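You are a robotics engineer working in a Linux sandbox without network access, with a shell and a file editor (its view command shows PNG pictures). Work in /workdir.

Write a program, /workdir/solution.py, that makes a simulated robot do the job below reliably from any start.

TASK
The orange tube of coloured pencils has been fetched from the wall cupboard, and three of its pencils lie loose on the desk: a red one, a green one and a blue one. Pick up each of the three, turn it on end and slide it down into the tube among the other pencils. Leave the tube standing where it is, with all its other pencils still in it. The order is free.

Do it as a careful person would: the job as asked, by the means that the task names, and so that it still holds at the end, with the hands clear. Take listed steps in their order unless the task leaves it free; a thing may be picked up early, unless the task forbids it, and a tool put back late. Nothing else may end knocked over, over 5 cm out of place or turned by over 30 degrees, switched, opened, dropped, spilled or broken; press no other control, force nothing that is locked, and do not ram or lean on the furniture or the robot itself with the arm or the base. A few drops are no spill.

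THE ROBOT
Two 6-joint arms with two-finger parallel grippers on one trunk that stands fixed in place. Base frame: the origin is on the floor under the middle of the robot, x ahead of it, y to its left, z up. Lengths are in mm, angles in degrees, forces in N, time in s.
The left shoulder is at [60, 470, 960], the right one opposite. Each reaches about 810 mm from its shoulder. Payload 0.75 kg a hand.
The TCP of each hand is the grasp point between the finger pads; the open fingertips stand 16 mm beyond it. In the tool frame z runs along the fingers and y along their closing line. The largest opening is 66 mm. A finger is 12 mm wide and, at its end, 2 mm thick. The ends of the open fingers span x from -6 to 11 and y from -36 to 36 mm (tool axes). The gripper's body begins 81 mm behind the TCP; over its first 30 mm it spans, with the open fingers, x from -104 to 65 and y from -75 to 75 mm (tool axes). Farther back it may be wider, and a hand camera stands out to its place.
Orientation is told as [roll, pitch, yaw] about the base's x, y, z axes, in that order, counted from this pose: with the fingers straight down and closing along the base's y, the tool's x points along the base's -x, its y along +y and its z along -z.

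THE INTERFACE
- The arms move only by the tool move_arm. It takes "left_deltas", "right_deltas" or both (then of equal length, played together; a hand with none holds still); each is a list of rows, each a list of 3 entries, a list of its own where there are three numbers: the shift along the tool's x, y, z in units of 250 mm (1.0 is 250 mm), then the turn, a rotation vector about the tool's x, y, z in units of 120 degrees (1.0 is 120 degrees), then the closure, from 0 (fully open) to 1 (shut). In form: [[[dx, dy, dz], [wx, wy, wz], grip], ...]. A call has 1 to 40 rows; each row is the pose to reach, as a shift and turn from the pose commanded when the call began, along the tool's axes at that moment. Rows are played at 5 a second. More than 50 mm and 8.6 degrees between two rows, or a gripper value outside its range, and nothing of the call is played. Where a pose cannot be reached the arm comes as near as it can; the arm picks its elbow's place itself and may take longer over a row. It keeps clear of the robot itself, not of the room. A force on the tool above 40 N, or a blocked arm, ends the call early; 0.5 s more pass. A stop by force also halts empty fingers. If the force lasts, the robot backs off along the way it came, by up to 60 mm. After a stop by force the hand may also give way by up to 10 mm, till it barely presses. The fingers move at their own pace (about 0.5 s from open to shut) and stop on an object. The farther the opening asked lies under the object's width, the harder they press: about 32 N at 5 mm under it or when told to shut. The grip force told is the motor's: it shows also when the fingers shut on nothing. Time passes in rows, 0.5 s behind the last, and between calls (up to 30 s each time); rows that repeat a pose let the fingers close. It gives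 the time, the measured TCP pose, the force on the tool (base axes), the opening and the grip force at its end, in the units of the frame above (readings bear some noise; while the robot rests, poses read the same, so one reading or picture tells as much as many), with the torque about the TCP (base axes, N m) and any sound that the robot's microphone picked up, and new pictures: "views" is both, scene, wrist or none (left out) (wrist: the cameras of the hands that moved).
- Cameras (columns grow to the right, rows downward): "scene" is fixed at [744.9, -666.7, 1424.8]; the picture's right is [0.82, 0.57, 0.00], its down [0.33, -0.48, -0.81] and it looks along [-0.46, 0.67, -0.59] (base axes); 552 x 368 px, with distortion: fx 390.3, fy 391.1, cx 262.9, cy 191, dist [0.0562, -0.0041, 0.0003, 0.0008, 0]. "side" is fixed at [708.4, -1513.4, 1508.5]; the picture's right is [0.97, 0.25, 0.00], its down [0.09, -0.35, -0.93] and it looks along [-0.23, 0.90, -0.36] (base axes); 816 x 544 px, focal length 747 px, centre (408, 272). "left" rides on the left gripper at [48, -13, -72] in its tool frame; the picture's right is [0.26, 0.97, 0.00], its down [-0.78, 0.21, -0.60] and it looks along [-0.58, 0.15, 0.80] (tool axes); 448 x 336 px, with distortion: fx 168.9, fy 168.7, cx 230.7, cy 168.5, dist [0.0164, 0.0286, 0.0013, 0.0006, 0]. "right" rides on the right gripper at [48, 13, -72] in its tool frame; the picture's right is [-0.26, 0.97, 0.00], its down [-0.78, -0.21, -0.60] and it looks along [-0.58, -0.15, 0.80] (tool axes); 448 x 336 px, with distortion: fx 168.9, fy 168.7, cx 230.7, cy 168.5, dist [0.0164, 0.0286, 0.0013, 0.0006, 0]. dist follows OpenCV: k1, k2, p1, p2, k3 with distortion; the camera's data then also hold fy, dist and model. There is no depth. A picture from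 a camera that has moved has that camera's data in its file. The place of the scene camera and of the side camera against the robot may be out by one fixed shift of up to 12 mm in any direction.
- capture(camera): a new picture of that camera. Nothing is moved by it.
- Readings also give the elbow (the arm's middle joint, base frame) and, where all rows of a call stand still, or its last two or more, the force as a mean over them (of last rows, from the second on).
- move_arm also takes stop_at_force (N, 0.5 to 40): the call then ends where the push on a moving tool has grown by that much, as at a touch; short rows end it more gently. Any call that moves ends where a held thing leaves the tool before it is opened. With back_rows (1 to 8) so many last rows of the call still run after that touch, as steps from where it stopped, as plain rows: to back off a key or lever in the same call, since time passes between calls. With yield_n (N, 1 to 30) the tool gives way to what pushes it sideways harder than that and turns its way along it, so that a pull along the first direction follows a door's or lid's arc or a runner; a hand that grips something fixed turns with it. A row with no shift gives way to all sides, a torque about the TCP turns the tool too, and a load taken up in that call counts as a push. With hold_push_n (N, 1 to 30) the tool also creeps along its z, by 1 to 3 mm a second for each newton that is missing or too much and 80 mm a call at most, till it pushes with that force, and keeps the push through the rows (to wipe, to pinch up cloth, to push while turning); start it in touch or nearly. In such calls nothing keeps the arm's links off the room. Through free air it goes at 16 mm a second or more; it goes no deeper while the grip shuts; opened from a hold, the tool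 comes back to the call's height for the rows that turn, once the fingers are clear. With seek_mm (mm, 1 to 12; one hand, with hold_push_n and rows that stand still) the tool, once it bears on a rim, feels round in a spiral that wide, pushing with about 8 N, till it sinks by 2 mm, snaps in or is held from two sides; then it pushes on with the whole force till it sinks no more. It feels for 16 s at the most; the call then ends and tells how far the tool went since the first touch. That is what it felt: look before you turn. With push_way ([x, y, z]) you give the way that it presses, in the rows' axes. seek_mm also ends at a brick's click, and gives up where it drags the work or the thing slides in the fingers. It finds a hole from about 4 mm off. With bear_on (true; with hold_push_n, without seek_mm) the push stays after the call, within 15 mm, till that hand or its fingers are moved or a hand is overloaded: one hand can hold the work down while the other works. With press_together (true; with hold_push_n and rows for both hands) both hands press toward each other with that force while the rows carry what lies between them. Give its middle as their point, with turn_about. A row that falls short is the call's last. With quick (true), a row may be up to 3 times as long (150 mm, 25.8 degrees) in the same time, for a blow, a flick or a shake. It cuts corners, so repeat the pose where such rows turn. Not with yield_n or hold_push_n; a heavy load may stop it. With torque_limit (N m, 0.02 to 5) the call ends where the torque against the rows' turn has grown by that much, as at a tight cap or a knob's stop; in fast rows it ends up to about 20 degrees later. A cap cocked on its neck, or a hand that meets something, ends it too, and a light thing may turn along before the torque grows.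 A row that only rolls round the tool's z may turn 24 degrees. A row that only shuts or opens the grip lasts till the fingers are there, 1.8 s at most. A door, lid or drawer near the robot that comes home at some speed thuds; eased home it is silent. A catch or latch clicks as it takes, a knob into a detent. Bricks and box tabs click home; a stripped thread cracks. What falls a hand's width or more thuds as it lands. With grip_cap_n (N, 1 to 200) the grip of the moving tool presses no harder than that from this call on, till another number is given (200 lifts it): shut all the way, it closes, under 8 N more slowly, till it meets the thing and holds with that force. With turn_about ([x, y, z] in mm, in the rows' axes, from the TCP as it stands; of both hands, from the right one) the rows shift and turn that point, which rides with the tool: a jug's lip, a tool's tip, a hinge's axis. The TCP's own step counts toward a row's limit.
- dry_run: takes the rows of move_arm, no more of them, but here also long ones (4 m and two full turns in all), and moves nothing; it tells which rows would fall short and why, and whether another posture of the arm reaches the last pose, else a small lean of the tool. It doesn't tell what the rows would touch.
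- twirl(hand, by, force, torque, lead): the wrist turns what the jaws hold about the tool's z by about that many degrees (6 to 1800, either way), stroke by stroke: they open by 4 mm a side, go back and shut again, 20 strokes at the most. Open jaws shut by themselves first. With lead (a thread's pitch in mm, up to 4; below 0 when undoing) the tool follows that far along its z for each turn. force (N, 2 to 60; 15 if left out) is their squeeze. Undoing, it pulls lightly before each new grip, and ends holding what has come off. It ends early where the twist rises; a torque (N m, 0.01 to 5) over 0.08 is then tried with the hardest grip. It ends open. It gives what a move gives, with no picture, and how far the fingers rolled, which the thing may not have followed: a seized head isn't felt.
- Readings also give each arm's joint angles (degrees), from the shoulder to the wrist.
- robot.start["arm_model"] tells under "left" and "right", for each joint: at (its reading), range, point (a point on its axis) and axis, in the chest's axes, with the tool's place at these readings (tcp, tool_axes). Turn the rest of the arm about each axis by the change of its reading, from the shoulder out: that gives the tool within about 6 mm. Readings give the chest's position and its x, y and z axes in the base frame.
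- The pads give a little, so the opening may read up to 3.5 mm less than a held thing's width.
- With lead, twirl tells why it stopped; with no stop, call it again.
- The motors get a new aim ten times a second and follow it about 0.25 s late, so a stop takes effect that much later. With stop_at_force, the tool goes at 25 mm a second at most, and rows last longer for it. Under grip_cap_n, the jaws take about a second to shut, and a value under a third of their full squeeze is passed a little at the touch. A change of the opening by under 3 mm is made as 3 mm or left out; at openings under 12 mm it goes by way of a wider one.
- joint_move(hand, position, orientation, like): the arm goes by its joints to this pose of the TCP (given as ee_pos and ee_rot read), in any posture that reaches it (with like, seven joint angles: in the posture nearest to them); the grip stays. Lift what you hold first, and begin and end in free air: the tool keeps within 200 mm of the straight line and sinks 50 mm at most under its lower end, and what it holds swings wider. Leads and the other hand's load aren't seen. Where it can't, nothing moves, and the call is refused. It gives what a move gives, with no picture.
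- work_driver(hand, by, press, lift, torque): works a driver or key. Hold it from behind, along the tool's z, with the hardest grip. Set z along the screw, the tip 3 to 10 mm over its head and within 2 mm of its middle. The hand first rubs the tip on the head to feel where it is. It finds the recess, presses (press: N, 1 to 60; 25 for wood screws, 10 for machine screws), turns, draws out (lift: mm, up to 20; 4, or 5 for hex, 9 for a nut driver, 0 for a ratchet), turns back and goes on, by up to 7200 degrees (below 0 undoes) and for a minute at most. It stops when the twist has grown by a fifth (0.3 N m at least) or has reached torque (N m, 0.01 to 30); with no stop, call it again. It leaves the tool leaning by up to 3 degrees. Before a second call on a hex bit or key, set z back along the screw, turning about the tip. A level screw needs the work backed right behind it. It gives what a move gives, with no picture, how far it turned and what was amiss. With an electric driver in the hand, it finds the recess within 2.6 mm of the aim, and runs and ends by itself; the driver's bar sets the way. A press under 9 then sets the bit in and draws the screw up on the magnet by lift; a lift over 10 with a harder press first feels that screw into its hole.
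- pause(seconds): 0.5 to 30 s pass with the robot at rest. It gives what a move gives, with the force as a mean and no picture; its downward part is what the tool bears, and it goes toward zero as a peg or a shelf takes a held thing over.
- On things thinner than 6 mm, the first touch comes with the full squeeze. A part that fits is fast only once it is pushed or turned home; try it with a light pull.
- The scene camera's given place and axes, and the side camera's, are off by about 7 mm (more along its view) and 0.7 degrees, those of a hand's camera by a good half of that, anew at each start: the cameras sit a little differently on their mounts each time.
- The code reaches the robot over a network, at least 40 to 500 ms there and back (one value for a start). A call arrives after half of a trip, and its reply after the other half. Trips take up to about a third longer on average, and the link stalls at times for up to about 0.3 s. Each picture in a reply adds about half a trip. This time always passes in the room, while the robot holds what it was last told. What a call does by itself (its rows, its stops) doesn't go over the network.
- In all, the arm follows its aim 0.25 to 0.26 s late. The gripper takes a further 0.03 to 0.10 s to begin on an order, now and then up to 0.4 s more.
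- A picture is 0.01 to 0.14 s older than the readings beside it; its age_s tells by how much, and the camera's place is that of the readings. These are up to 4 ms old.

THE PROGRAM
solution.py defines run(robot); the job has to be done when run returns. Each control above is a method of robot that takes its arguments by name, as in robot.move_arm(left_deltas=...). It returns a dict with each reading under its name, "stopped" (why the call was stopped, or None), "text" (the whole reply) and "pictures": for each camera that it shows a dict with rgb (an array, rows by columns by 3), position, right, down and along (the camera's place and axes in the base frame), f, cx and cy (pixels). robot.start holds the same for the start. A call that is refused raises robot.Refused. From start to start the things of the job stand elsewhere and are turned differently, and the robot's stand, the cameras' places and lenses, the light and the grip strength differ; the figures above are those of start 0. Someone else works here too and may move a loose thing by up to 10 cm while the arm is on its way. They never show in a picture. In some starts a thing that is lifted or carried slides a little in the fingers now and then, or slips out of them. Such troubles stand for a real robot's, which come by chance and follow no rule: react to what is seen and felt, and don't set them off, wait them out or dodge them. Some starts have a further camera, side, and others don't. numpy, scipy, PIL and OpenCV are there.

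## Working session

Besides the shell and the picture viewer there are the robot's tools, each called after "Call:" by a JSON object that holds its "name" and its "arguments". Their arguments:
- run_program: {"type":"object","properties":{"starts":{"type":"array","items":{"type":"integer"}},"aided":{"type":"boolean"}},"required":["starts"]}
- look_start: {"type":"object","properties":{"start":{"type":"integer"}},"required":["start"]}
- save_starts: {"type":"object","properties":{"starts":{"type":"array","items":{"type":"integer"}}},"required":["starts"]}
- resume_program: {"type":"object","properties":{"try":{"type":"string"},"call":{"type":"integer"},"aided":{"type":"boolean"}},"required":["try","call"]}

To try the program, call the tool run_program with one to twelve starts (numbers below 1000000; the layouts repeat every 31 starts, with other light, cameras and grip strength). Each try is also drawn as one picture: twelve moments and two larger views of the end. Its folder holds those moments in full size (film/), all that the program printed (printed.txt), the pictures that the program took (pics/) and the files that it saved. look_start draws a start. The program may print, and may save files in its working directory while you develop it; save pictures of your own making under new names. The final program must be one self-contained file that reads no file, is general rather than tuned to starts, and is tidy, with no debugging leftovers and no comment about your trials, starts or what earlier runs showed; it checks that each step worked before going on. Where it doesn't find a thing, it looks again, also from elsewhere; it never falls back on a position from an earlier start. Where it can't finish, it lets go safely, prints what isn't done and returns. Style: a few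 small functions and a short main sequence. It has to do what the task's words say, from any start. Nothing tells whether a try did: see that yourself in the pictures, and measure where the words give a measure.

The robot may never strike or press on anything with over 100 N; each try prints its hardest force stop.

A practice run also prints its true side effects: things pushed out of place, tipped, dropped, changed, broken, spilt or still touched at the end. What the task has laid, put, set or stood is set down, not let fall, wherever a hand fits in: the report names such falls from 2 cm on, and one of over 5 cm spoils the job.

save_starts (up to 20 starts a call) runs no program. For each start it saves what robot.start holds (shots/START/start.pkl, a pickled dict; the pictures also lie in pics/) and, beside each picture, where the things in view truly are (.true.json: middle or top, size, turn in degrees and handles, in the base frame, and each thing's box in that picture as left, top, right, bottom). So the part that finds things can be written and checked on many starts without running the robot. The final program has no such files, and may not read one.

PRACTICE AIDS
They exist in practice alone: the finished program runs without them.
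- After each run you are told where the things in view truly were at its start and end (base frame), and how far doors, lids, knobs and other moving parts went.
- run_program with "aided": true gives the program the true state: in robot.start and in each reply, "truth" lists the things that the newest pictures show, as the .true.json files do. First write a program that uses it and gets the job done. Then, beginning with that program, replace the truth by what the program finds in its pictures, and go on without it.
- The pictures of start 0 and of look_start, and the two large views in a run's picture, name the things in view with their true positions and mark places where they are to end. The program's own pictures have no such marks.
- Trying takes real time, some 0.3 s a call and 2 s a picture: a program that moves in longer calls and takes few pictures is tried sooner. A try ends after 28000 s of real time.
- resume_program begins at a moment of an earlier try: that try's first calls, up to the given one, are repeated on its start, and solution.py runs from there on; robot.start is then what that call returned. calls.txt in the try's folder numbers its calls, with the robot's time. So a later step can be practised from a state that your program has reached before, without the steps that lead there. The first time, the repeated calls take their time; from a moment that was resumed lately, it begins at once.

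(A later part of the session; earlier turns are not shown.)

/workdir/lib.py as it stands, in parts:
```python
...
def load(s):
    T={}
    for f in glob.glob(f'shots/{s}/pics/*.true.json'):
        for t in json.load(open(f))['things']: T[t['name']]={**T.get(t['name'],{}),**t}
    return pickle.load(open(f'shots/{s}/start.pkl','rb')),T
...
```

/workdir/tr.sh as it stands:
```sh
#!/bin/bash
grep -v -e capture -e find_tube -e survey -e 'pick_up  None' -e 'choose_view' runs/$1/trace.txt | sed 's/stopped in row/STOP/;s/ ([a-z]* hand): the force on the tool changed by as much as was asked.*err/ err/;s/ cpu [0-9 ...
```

```bash
cd /workdir && cat dev/t_see.py dev/load.py dev/data.py lib.py; ls runs; ./tr.sh 009_start2 170 | head -60
```

```text
from data import *
import time
m=module(); what=sys.argv[1]
def tube_xy(p,F):
    r=F[:3,3]-p.position; return (p.position+r*(916-p.position[2])/r[2])[:2]
def pen(p,c,T,near=None):
    P=m.find_pencil([p],c,near)
    if P is None: return f'{c[0]} --{p.score:.0f}'
    e=P[:2,3]-T[c]['centre'][:2]
    return f'{c[0]} {e[0]:.0f},{e[1]:.0f} h{m.angle(P[1,0],P[0,0]):.0f} L{p.info[0]:.0f} {np.sort(p.info[1])[0]:.2f}/{np.sort(p.info[1])[1]:.2f}'
def one(p,T):
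    F=m.find_tube(p); s=f'{p.tag} {p.likeness:.1f} '
    if F is not None: s+=str((tube_xy(p,F)-T['tube']['centre'][:2]).round().astype(int))+f' z{F[2,3]-916:.0f}'
    p.hide_tube(tube_xy(p,F) if F is not None else np.array(T['tube']['centre'][:2]))
    print(s,*[' | '+pen(p,c,T) for c in m.COLOURS])
t=time.time()
if what=='start':
    for s in range(40): one(*start_pic(m,s,'scene'))
if what=='survey':
    for r in runs(*sys.argv[3:]):
        for ps,e,v,T in cases(m,r,'find_tube',int(sys.argv[2])):
            for p in ps: one(p,T)
if what=='near':
    for r in runs(*sys.argv[3:]):
        n=0
        for ps,(c,tube,near),v,T in cases(m,r,'find_pencil'):
            if near is None or n>=int(sys.argv[2]): continue
            n+=1; ps[0].hide_tube(tube); print(ps[0].tag,round(ps[0].position[2]),pen(ps[0],c,T,near),round(ps[0].score))
if what=='held':
    for r in runs(*sys.argv[3:]):
        for ps,e,v,T in cases(m,r,'measure_held',int(sys.argv[2])):
            c=e[1]; P=T[c]
            try: tube,point,up=m.measure_held(ps,c)
            except m.Setback as x: print(ps[0].tag,x,[getattr(p,'likeness',0) for p in ps]); continue
            if e[2]: point=point+up*18
            mid=point+up*87.5; tr=np.subtract(P['centre'],T['tube']['centre'])-[0,0,83]
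            print(ps[0].tag,c,'like',np.array([p.likeness for p in ps]),'tube',(tube-T['tube']['centre'][:2]).round(),'pt',point.round(1),'mid err',(mid-tr).round(1),'tilt',np.degrees(up[:2]).round(1),min(P['tilt'],180-P['tilt']))
print(time.time()-t)
import pickle,numpy as np,types
def module(parts='a_geom b_see c_arm d_plan e_steps'):
    m=types.ModuleType('m'); exec(compile(''.join(open(f'/workdir/dev/{f}.py').read() for f in parts.split()),'/workdir/solution.py','exec'),m.__dict__); return m
def log(run): return pickle.load(open(f'/workdir/runs/{run}/log.pkl','rb'))
def notes(run): return pickle.load(open(f'/workdir/runs/{run}/notes.pkl','rb'))
class Replay:
    def __init__(s,o): s.o=o; s.start=o
    def capture(s,camera): return s.o
def picture(m,L,i):
    p=m.Picture(Replay(L[i][2]),L[i][1]['camera']); p.index=i; return p
import sys,glob,os; sys.path[:0]=['/workdir','/workdir/dev']
from load import *
import lib
np.set_printoptions(precision=2,suppress=True,linewidth=200)
NAMES={**lib.N,'tube':'pencil tube'}
def start_pic(m,s,cam):
    st,T=lib.load(s); p=m.Picture(Replay(st),cam); p.tag=f's{s}{cam}'; p.cam=cam
    return p,{k:T.get(n) for k,n in NAMES.items()}
def cases(m,run,name,limit=99):
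    L=log(run); n=0
    for nm,idx,extra,val,T in notes(run):
        if nm==name and n<limit:
            n+=1; ps=[picture(m,L,i) for i in idx]
            for p in ps: p.cam=L[p.index][1]['camera']; p.tag=f'{run}:{p.index}{p.cam[0]}'
            yield ps,extra,val,T
def runs(*pat): return sorted(os.path.basename(r) for p in pat for r in glob.glob(f'/workdir/runs/{p}*') if os.path.exists(r+'/notes.pkl'))
import json,glob,pickle,os,cv2
import numpy as np
def load(s):
    T={}
    for f in glob.glob(f'shots/{s}/pics/*.true.json'):
        for t in json.load(open(f))['things']: T[t['name']]={**T.get(t['name'],{}),**t}
    return pickle.load(open(f'shots/{s}/start.pkl','rb')),T
def camR(p): 
    U,_,V=np.linalg.svd(np.array([p['right'],p['down'],p['along']],float)); return U@V
def K(p): return np.array([[p['f'],0,p['cx']],[0,p.get('fy',p['f']),p['cy']],[0,0,1.]])
def D(p): return np.array(p.get('dist',np.zeros(5)),float)
def proj(p,X):
    Xc=(np.atleast_2d(X)-p['position'])@camR(p).T
    return cv2.projectPoints(Xc.astype(float),np.zeros(3),np.zeros(3),K(p),D(p))[0][:,0]
N={'red':'bright red coloured pencil','green':'grass green coloured pencil','blue':'royal blue coloured pencil'}
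003_start1
004_start1
005_start1
006_start1
007_start1
008_start1
009_start2
009_start23
009_start5
009_start8
010_start2
011_start2
1 t 1.8 l 6 [300.7,301.1,1160.6] [-24.3,-16.3,-8.3] F [7.4,-3.5,8.9] w 66.0 err [0.7 1.1 0.6] 1.0deg q [-22 -14 89 -20 84 -11]
2 t 3.4 r 5 [301.4,-300.6,1160.9] [24.0,-16.5,8.5] F [9.0,4.1,8.7] w 66.0 err [ 1.4 -0.6 0.9] 0.8deg q [ 22 -14 88 20 84 12]
 find_pencil red <[385. 215. 753.5] hd -90> TRUE [385.0,215.0,753.0] 90.0 90 [750.0,757.0]
 find_pencil green <[ 435. -154. 753.5] hd -90> TRUE [435.0,-154.0,753.0] 90.0 90 [750.0,757.0]
 find_pencil blue <[ 355. -285. 753.5] hd -90> TRUE [355.0,-285.0,753.0] 90.0 90 [750.0,757.0]
 choose_grasp G(0.1 right blue pt=True lean=10 direct=True)
6 t 7.0 r 12 [325.7,-357.8,998.6] [-7.9,-4.2,89.9] F [2.3,-0.3,6.9] w 66.0 err [ 0.1 -0.8 5.3] 1.2deg q [ 22 -6 110 1 68 -68]
 find_pencil blue <[ 355. -285. 753.5] hd -90> TRUE [355.0,-285.0,753.0] 90.0 90 [750.0,757.0]
8 t 9.3 r 8 [357.2,-344.7,806.0] [-0.8,-10.7,90.3] F [4.2,-0.1,5.2] w 66.0 err [2.2 1.9 5.7] 1.1deg q [ 17 24 118 18 35 -88]
 find_pencil blue <[ 355. -285. 753.5] hd -90> TRUE [355.0,-285.0,753.0] 90.0 90 [750.0,757.0]
10 t 10.7 r 1 [354.7,-346.5,784.2] [0.1,-10.1,89.9] F [4.6,0.6,7.0] w 33.0 err [2. 2. 4.5] 1.1deg q [ 17 28 119 18 32 -89]
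11 t 12.4 r 9 6 [353.4,-345.9,767.4] [0.6,-9.9,89.9] F [-5.2,-0.9,-0.7] w 33.5 STOP 6 err [ 0.7 2.6 26.6] 0.7deg q [ 17 31 119 20 30 -90]
12 t 13.6 r 2 [352.9,-345.8,767.5] [0.8,-9.9,89.9] F [-1.9,-1.6,0.5] w 6.5 err [-0.5 0.1 0.1] 0.2deg q [ 17 31 119 20 30 -90]
13 t 15.7 r 7 [350.8,-347.6,957.2] [1.9,-9.7,89.6] F [0.1,0.8,-10.2] w 6.5 err [-4.2 -1. -8.1] 1.9deg q [ 17 6 106 11 68 -77]
14 t 21.7 r 27 [338.1,57.8,1159.4] [-0.6,79.0,-72.4] F [-14.1,-16.1,-6.6] w 6.5 err [ 2.4 -2. -5.7] 1.0deg q [45 36 55 78 63 94]
15 t 22.7 r 2 [337.7,58.3,1122.9] [2.0,79.5,-69.9] F [3.6,2.1,5.9] w 6.5 err [ 2. -1.5 2.8] 0.6deg q [45 37 61 83 62 85]
16 t 24.5 l 6 [375.3,188.0,1022.2] [-58.3,5.6,-14.4] F [0.5,0.3,4.4] w 66.0 err [-3.6 3.5 2.9] 0.3deg q [-18 21 92 -61 78 13]
18 t 29.6 l 22 [209.5,55.2,1022.5] [69.3,3.4,-87.6] F [-0.6,-1.4,4.8] w 66.0 err [-0.4 2.1 4.6] 1.4deg q [-95 31 85 68 89 -23]
 measure_held blue ([ 6. -1. 59.] [0. 0. 1.]) TRUE [338.0,70.0,1063.0] 112.0 2 [975.0,1150.0]
20 t 30.9 r 3 [331.9,60.3,1096.5] [2.0,79.5,-69.9] F [3.7,2.3,6.1] w 6.5 err [ 2.2 -0.5 3.4] 0.6deg q [46 38 66 85 61 80]
22 t 36.7 l 25 [377.6,186.5,1020.5] [-58.4,5.6,-14.4] F [1.7,-0.9,5.7] w 66.0 err [-1.3 2. 1.2] 0.3deg q [-18 22 92 -61 78 14]
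 measure_held blue ([ 0. 1. 33.] [0. 0. 1.]) TRUE [332.0,72.0,1037.0] 112.0 3 [949.0,1125.0]
 line_up 33.0
24 t 44.1 r 34 5 [332.9,60.5,944.3] [1.0,79.4,-71.1] F [0.4,0.6,4.3] w 6.5 err [ 3.2 -0.3 1.2] 0.6deg q [46 50 75 98 61 55]
26 t 45.6 r 2 [333.1,60.7,943.8] [0.9,79.4,-71.1] F [-4.8,-2.7,0.1] w 20.5 err [ 3.4 -0.1 0.7] 0.6deg q [46 50 75 98 61 55]
27 t 47.2 r 5 [331.7,61.0,1048.6] [-11.3,78.2,-83.1] F [-1.9,-2.1,-7.3] w 20.5 err [ 2. 0.2 -24.5] 2.8deg q [46 41 70 88 60 75]
 insert None
29 t 49.1 l 6 [302.9,302.6,1153.6] [-24.6,-15.2,-8.1] F [1.1,0.5,-7.0] w 66.0 err [ 2.9 2.6 -6.4] 2.1deg q [-21 -13 89 -21 84 -11]
30 t 52.9 r 16 [303.6,-296.7,1159.7] [24.3,-16.6,8.1] F [10.2,6.4,8.6] w 66.0 err [ 3.6 3.3 -0.3] 0.7deg q [ 23 -13 88 20 83 12]
 find_pencil red <[385. 215. 753.5] hd -90> TRUE [385.0,215.0,753.0] 90.0 90 [750.0,757.0]
 find_pencil green <[ 435. -154. 753.5] hd -90> TRUE [435.0,-154.0,753.0] 90.0 90 [750.0,757.0]
 choose_grasp G(0.4 right green pt=True lean=10 direct=True)
34 t 56.1 r 11 [406.7,-235.1,993.3] [-5.9,-4.4,89.6] F [-12.7,-9.4,-4.2] w 66.0 err [-1.9 -3.5 0. ] 0.9deg q [ 34 19 82 0 71 -55]
 find_pencil green <[ 435. -154. 753.5] hd -90> TRUE [435.0,-154.0,753.0] 90.0 90 [750.0,757.0]
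36 t 58.3 r 8 [437.1,-214.6,807.8] [-0.3,-10.0,90.2] F [4.0,3.1,4.7] w 66.0 err [2.1 1. 7.5] 0.3deg q [ 30 41 87 12 47 -67]
 find_pencil green <[ 435. -154. 753.5] hd -90> TRUE [435.0,-154.0,753.0] 90.0 90 [750.0,757.0]
38 t 59.2 r 1 [434.4,-214.7,784.2] [0.2,-10.1,89.8] F [4.2,2.2,4.6] w 33.0 err [1.5 1.9 6.4] 0.1deg q [ 30 44 88 13 44 -68]
39 t 61.0 r 9 6 [433.9,-215.1,767.3] [0.4,-10.1,89.6] F [-4.8,-2.2,0.7] w 33.0 STOP 6 err [ 1. 1.5 28.3] 0.2deg q [ 30 46 88 13 42 -69]
40 t 62.1 r 2 [433.9,-215.0,767.4] [0.4,-10.1,89.8] F [2.0,2.4,0.5] w 6.5 err [0. 0.1 0.1] 0.2deg q [ 30 46 88 13 42 -69]
41 t 64.1 r 7 [432.0,-215.8,952.9] [1.4,-9.2,90.2] F [-2.4,-1.0,-7.5] w 6.5 err [ -3. -0.2 -12.4] 1.7deg q [ 31 29 76 9 72 -62]
42 t 69.9 r 26 [334.6,57.0,1169.2] [7.4,79.3,-64.9] F [-2.3,-2.9,2.7] w 6.5 err [-1.1 -2.8 4.1] 1.5deg q [46 35 55 78 62 93]
43 t 70.9 r 2 [334.0,57.5,1126.3] [6.1,79.6,-65.6] F [3.5,2.0,5.5] w 6.5 err [-1.7 -2.3 6.2] 1.2deg q [45 36 62 83 62 85]
44 t 72.7 l 6 [377.6,188.9,1018.3] [-58.4,6.4,-14.6] F [1.5,0.0,5.3] w 66.0 err [-1.3 4.4 -1. ] 1.1deg q [-18 22 91 -61 78 13]
46 t 78.8 l 27 [210.4,55.7,1021.1] [68.6,3.2,-87.9] F [0.2,-1.4,5.5] w 66.0 err [0.5 2.6 3.2] 1.9deg q [-95 31 85 67 88 -23]
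 measure_held green ([ 3. -1. 61.] [0. 0. 1.]) TRUE [335.0,70.0,1064.0] 114.0 3 [977.0,1151.0]
48 t 80.1 r 3 [331.5,59.7,1097.5] [6.2,79.6,-65.6] F [3.5,1.5,6.0] w 6.5 err [-1.2 -1.1 6.4] 1.2deg q [46 37 66 86 61 79]
50 t 85.2 l 22 [380.7,187.1,1019.4] [-58.3,6.1,-14.2] F [0.4,-1.9,4.3] w 66.0 err [1.8 2.6 0.1] 0.9deg q [-18 22 91 -61 78 13]
 measure_held green ([ 1. 1. 32.] [0. 0. 1.]) TRUE [333.0,72.0,1035.0] 117.0 3 [948.0,1122.0]
 line_up 32.0
52 t 87.8 r 34 5 [331.7,60.4,1073.7] [9.3,80.8,-62.7] F [-4.0,-3.1,-1.3] w 6.2 STOP 9 err [ -1. -0.4 131.6] 1.7deg q [46 39 69 90 61 73]
54 t 89.2 r 4 [332.5,61.0,1091.7] [2.2,79.5,-69.6] F [9.4,8.6,2.8] w 6.2 err [-0.2 0.2 0.6] 0.7deg q [46 38 66 86 61 79]
56 t 95.7 l 29 [213.3,58.9,1021.1] [69.6,4.2,-87.5] F [-0.3,13.4,0.2] w 66.0 err [3.4 5.8 3.2] 1.5deg q [-94 31 85 68 88 -23]
 measure_held green ([ 0. 3. 27.] [0. 0. 1.]) TRUE [332.0,74.0,1030.0] 141.0 2 [943.0,1117.0]
58 t 97.2 r 4 [329.0,62.4,1095.9] [2.0,79.5,-69.7] F [8.4,7.5,3.1] w 5.8 err [ 1.5 -0.1 -0.2] 0.7deg q [46 38 66 85 61 80]
60 t 104.3 l 32 [377.3,190.6,1021.6] [-58.0,6.4,-14.4] F [-11.9,5.1,-0.7] w 66.0 err [-1.6 6.1 2.3] 1.2deg q [-18 22 91 -60 79 13]
 measure_held green ([-4. 5. 32.] [0. 0. 1.]) TRUE [328.0,76.0,1035.0] 141.0 2 [948.0,1122.0]
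 line_up 32.0
62 t 105.5 r 34 5 [328.2,61.9,1092.4] [0.9,79.6,-70.9] F [-1.5,-2.5,-1.6] w 5.8 STOP 3 err [ 0.7 -0.6 145.3] 0.5deg q [46 38 67 86 60 79]
64 t 106.9 r 4 [327.9,62.7,1098.1] [0.6,79.9,-71.5] F [9.7,7.8,2.9] w 5.8 err [0.4 0.2 2. ] 0.2deg q [46 37 66 86 60 80]
66 t 112.2 l 23 [209.7,59.1,1024.1] [69.4,3.9,-88.2] F [2.5,14.0,-0.6] w 66.0 err [-0.2 6. 6.2] 1.1deg q [-95 30 86 68 88 -23]
```

View /workdir/start0/pics/000_scene.png

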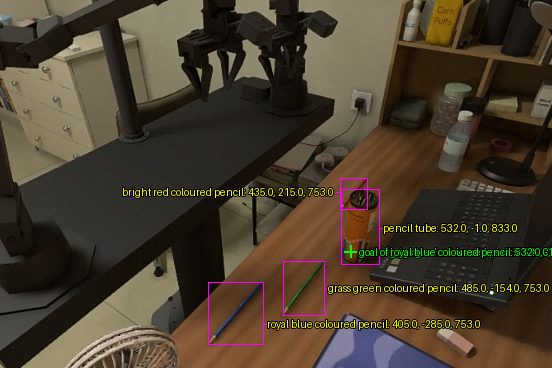

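```bash
cd /workdir && grep -n capture runs/009_start23/trace.txt | tail -12; tail -12 runs/011_start2/trace.txt | cut -c1-150; python - <<'E'
import pickle
for r in ('009_start2','009_start23','011_start2'):
    L=pickle.load(open(f'runs/{r}/log.pkl','rb'))
    T={}
    for n,k,o in L:
        for t in o.get('truth',[]): T[t['name']]=t
    print(r)
    for n,t in T.items():
        if 'pencil' in n: print('  ',n,t['centre'],t['yaw'],t['tilt'],t.get('foot_top_z'),t.get('size'))
E
```

```text
113:77 capture {'camera': 'right'}
115:79 capture {'camera': 'right'}
119:81 capture {'camera': 'right'}
121:83 capture {'camera': 'right'}
123:85 capture {'camera': 'right'}
126:87 capture {'camera': 'right'}
128:89 capture {'camera': 'right'}
132:91 capture {'camera': 'right'}
135:94 capture {'camera': 'right'}
139:97 capture {'camera': 'scene'}
140:98 capture {'camera': 'left'}
141:99 capture {'camera': 'right'}
77 t 312.5 l 3 rows  [341.6, 97.7, 1105.5] [-0.1, 79.3, 65.5] F [5.4, -2.4, 3.8] w 6.5   err [ 3.4 -1.2 -6.1] 0.5deg q [-28  24  84 -81  83 -72]
78 t 316.3 l 16 rows 14 [340.7, 97.8, 1041.7] [-3.9, 79.5, 62.0] F [2.4, 0.6, 5.1] w 5.8   err [ 2.5 -1.1  0.1] 0.3deg q [-28  29  91 -83  81 -60]
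79 capture {'camera': 'right'}
80 t 317.8 l 4 rows  [345.5, 95.6, 1131.1] [9.5, 79.2, 75.5] F [1.1, -2.3, -6.6] w 5.8   err [  7.3  -3.3 -20.5] 2.2deg q [-28  24  80 -81  84 -79]
81 t 318.9 l 3 rows  [328.2, 75.5, 1112.2] [-3.9, 79.3, 62.1] F [2.3, 0.7, 4.5] w 5.8   err [2.9 0.2 0.6] 0.3deg q [-32  24  84 -82  79 -73]
82 t 322.7 l 16 rows 14 [327.8, 74.2, 1042.3] [-3.7, 79.4, 62.1] F [2.1, 0.7, 5.4] w 5.8   err [ 2.5 -1.1  0.7] 0.3deg q [-32  29  90 -84  78 -61]
83 capture {'camera': 'right'}
84 t 324.1 l 4 rows  [332.7, 72.3, 1132.2] [9.1, 79.1, 75.1] F [0.4, -1.8, -8.3] w 5.8   err [  7.4  -3.  -19.4] 2.2deg q [-32  24  80 -81  80 -80]
85 t 325.3 l 3 rows  [352.3, 83.4, 1112.4] [-3.5, 79.3, 62.1] F [2.1, -0.2, 6.1] w 5.8   err [ 0.8 -0.5  0.8] 0.4deg q [-29  27  79 -81  83 -74]
86 t 332.7 l 34 rows 14 [354.5, 82.2, 961.6] [-4.4, 79.6, 61.5] F [2.5, 0.0, 5.1] w 5.8   err [ 3.  -1.7 -0. ] 0.5deg q [-29  41  90 -85  79 -50]
87 capture {'camera': 'right'}
88 t 334.8 l 7 rows  [359.0, 80.3, 1130.7] [10.0, 79.1, 76.0] F [0.6, -1.9, -6.1] w 5.8   err [  7.5  -3.6 -20.9] 2.3deg q [-29  27  75 -80  83 -81]
009_start2
   bright red coloured pencil [331.0, 69.0, 841.0] -104.0 172 [753.0, 928.0] [7.0, 8.0, 175.0]
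   pencil tube [332.0, 71.0, 833.0] -150.0 0 [750.0, 916.0] [58.0, 58.0, 166.0]
   grass green coloured pencil [327.0, 63.0, 840.0] 139.0 10 [754.0, 927.0] [7.0, 8.0, 174.0]
   royal blue coloured pencil [329.0, 79.0, 842.0] 110.0 2 [754.0, 929.0] [7.0, 8.0, 175.0]
   bright orange coloured pencil [311.0, 73.0, 840.0] 176.0 0 [754.0, 927.0] [7.0, 8.0, 173.0]
   beige coloured pencil [318.0, 87.0, 841.0] 131.0 0 [754.0, 929.0] [7.0, 8.0, 175.0]
   lemon yellow coloured pencil [311.0, 64.0, 839.0] -162.0 0 [754.0, 924.0] [7.0, 8.0, 170.0]
   dark green coloured pencil [319.0, 74.0, 840.0] 165.0 1 [754.0, 927.0] [7.0, 8.0, 173.0]
   mint coloured pencil [322.0, 81.0, 841.0] 120.0 2 [754.0, 928.0] [7.0, 8.0, 174.0]
   lilac coloured pencil [331.0, 56.0, 841.0] -105.0 2 [754.0, 928.0] [7.0, 8.0, 174.0]
   teal coloured pencil [322.0, 52.0, 840.0] -117.0 0 [754.0, 925.0] [7.0, 8.0, 171.0]
   navy blue coloured pencil [319.0, 66.0, 839.0] -151.0 2 [754.0, 924.0] [7.0, 8.0, 170.0]
   lime green coloured pencil [325.0, 91.0, 840.0] 108.0 0 [754.0, 925.0] [7.0, 8.0, 171.0]
   sky blue coloured pencil [333.0, 92.0, 841.0] 83.0 0 [754.0, 928.0] [7.0, 8.0, 174.0]
   ochre coloured pencil [346.0, 66.0, 841.0] -17.0 0 [754.0, 929.0] [7.0, 8.0, 175.0]
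   dark purple coloured pencil [339.0, 50.0, 840.0] -72.0 0 [754.0, 927.0] [7.0, 8.0, 173.0]
   light pink coloured pencil [346.0, 55.0, 839.0] -49.0 0 [754.0, 924.0] [7.0, 8.0, 170.0]
   peach coloured pencil [338.0, 61.0, 840.0] -60.0 0 [754.0, 925.0] [7.0, 8.0, 171.0]
   dark brown coloured pencil [351.0, 61.0, 841.0] -27.0 0 [754.0, 928.0] [7.0, 8.0, 174.0]
   black coloured pencil [353.0, 69.0, 840.0] -4.0 0 [754.0, 925.0] [7.0, 8.0, 171.0]
   dark red coloured pencil [342.0, 90.0, 839.0] 63.0 0 [754.0, 924.0] [7.0, 8.0, 170.0]
   white coloured pencil [348.0, 85.0, 840.0] 41.0 0 [754.0, 927.0] [7.0, 8.0, 173.0]
   light brown coloured pencil [334.0, 85.0, 839.0] 74.0 0 [754.0, 924.0] [7.0, 8.0, 170.0]
   grey coloured pencil [353.0, 78.0, 841.0] 18.0 0 [754.0, 929.0] [7.0, 8.0, 175.0]
   magenta coloured pencil [346.0, 78.0, 840.0] 28.0 0 [754.0, 927.0] [7.0, 8.0, 173.0]
009_start23
   bright red coloured pencil [369.0, -70.0, 841.0] -126.0 0 [754.0, 929.0] [7.0, 8.0, 175.0]
   pencil tube [376.0, -70.0, 833.0] -140.0 0 [750.0, 916.0] [58.0, 58.0, 166.0]
   grass green coloured pencil [378.0, -75.0, 841.0] 119.0 0 [754.0, 928.0] [7.0, 8.0, 174.0]
   royal blue coloured pencil [376.0, -69.0, 841.0] 119.0 0 [754.0, 929.0] [7.0, 8.0, 175.0]
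   beige coloured pencil [359.0, -57.0, 841.0] 143.0 0 [754.0, 929.0] [7.0, 8.0, 175.0]
   lime green coloured pencil [366.0, -51.0, 840.0] 119.0 0 [754.0, 925.0] [7.0, 8.0, 171.0]
   sky blue coloured pencil [374.0, -49.0, 841.0] 97.0 0 [754.0, 928.0] [7.0, 8.0, 174.0]
   mint coloured pencil [368.0, -61.0, 841.0] 132.0 0 [754.0, 928.0] [7.0, 8.0, 174.0]
   bright orange coloured pencil [355.0, -72.0, 840.0] -173.0 0 [754.0, 927.0] [7.0, 8.0, 173.0]
   dark red coloured pencil [382.0, -50.0, 839.0] 74.0 0 [754.0, 924.0] [7.0, 8.0, 170.0]
   dark green coloured pencil [362.0, -69.0, 840.0] 177.0 0 [754.0, 927.0] [7.0, 8.0, 173.0]
   light brown coloured pencil [377.0, -58.0, 839.0] 85.0 0 [754.0, 924.0] [7.0, 8.0, 170.0]
   white coloured pencil [389.0, -53.0, 840.0] 52.0 0 [754.0, 927.0] [7.0, 8.0, 173.0]
   magenta coloured pencil [385.0, -62.0, 840.0] 40.0 0 [754.0, 927.0] [7.0, 8.0, 173.0]
   lemon yellow coloured pencil [357.0, -80.0, 839.0] -151.0 0 [754.0, 924.0] [7.0, 8.0, 170.0]
   grey coloured pencil [395.0, -60.0, 841.0] 29.0 0 [754.0, 929.0] [7.0, 8.0, 175.0]
   teal coloured pencil [370.0, -90.0, 840.0] -106.0 0 [754.0, 925.0] [7.0, 8.0, 171.0]
   dark purple coloured pencil [386.0, -88.0, 840.0] -61.0 0 [754.0, 927.0] [7.0, 8.0, 173.0]
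   lilac coloured pencil [375.0, -82.0, 841.0] -95.0 0 [754.0, 928.0] [7.0, 8.0, 174.0]
   navy blue coloured pencil [367.0, -78.0, 839.0] -140.0 0 [754.0, 924.0] [7.0, 8.0, 170.0]
   light pink coloured pencil [393.0, -83.0, 839.0] -38.0 0 [754.0, 924.0] [7.0, 8.0, 170.0]
   peach coloured pencil [384.0, -80.0, 840.0] -50.0 0 [754.0, 925.0] [7.0, 8.0, 171.0]
   dark brown coloured pencil [396.0, -76.0, 841.0] -16.0 0 [754.0, 928.0] [7.0, 8.0, 174.0]
   ochre coloured pencil [388.0, -71.0, 841.0] -5.0 0 [754.0, 929.0] [7.0, 8.0, 175.0]
   black coloured pencil [397.0, -68.0, 840.0] 7.0 0 [754.0, 925.0] [7.0, 8.0, 171.0]
011_start2
   bright red coloured pencil [350.0, 62.0, 1056.0] -85.0 179 [969.0, 1144.0] [7.0, 8.0, 175.0]
   pencil tube [331.0, 73.0, 833.0] -147.0 0 [750.0, 916.0] [58.0, 58.0, 166.0]
   grass green coloured pencil [321.0, 65.0, 841.0] 164.0 8 [754.0, 927.0] [7.0, 8.0, 174.0]
   royal blue coloured pencil [317.0, 77.0, 842.0] 91.0 4 [754.0, 929.0] [7.0, 8.0, 175.0]
   dark purple coloured pencil [344.0, 75.0, 840.0] -31.0 5 [754.0, 927.0] [7.0, 8.0, 173.0]
   dark brown coloured pencil [351.0, 66.0, 841.0] -12.0 0 [754.0, 928.0] [7.0, 8.0, 174.0]
   ochre coloured pencil [330.0, 79.0, 841.0] 20.0 8 [754.0, 928.0] [7.0, 8.0, 175.0]
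   peach coloured pencil [332.0, 63.0, 840.0] 7.0 5 [754.0, 925.0] [7.0, 8.0, 171.0]
   lilac coloured pencil [333.0, 56.0, 841.0] -80.0 8 [754.0, 927.0] [7.0, 8.0, 174.0]
   teal coloured pencil [338.0, 68.0, 840.0] -13.0 5 [754.0, 925.0] [7.0, 8.0, 171.0]
   grey coloured pencil [350.0, 83.0, 841.0] 31.0 0 [754.0, 929.0] [7.0, 8.0, 175.0]
   navy blue coloured pencil [325.0, 58.0, 839.0] -142.0 8 [754.0, 924.0] [7.0, 8.0, 170.0]
   white coloured pencil [342.0, 92.0, 841.0] 31.0 3 [754.0, 927.0] [7.0, 8.0, 173.0]
   lemon yellow coloured pencil [311.0, 63.0, 839.0] -158.0 1 [754.0, 924.0] [7.0, 8.0, 170.0]
   dark green coloured pencil [316.0, 70.0, 840.0] -163.0 4 [754.0, 927.0] [7.0, 8.0, 173.0]
   mint coloured pencil [311.0, 83.0, 841.0] 94.0 0 [754.0, 928.0] [7.0, 8.0, 174.0]
   beige coloured pencil [314.0, 89.0, 842.0] 134.0 1 [754.0, 929.0] [7.0, 8.0, 175.0]
   sky blue coloured pencil [327.0, 96.0, 841.0] 88.0 2 [754.0, 928.0] [7.0, 8.0, 174.0]
   lime green coloured pencil [323.0, 93.0, 840.0] 110.0 0 [754.0, 925.0] [7.0, 8.0, 171.0]
   bright orange coloured pencil [309.0, 71.0, 840.0] 143.0 0 [754.0, 927.0] [7.0, 8.0, 173.0]
   dark red coloured pencil [334.0, 92.0, 840.0] 65.0 3 [755.0, 926.0] [7.0, 8.0, 170.0]
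   light pink coloured pencil [337.0, 81.0, 839.0] -83.0 7 [754.0, 924.0] [7.0, 8.0, 170.0]
   black coloured pencil [353.0, 75.0, 840.0] -8.0 0 [754.0, 925.0] [7.0, 8.0, 171.0]
   light brown coloured pencil [327.0, 69.0, 839.0] 99.0 9 [754.0, 923.0] [7.0, 8.0, 170.0]
   magenta coloured pencil [325.0, 87.0, 840.0] 15.0 6 [754.0, 927.0] [7.0, 8.0, 173.0]
```

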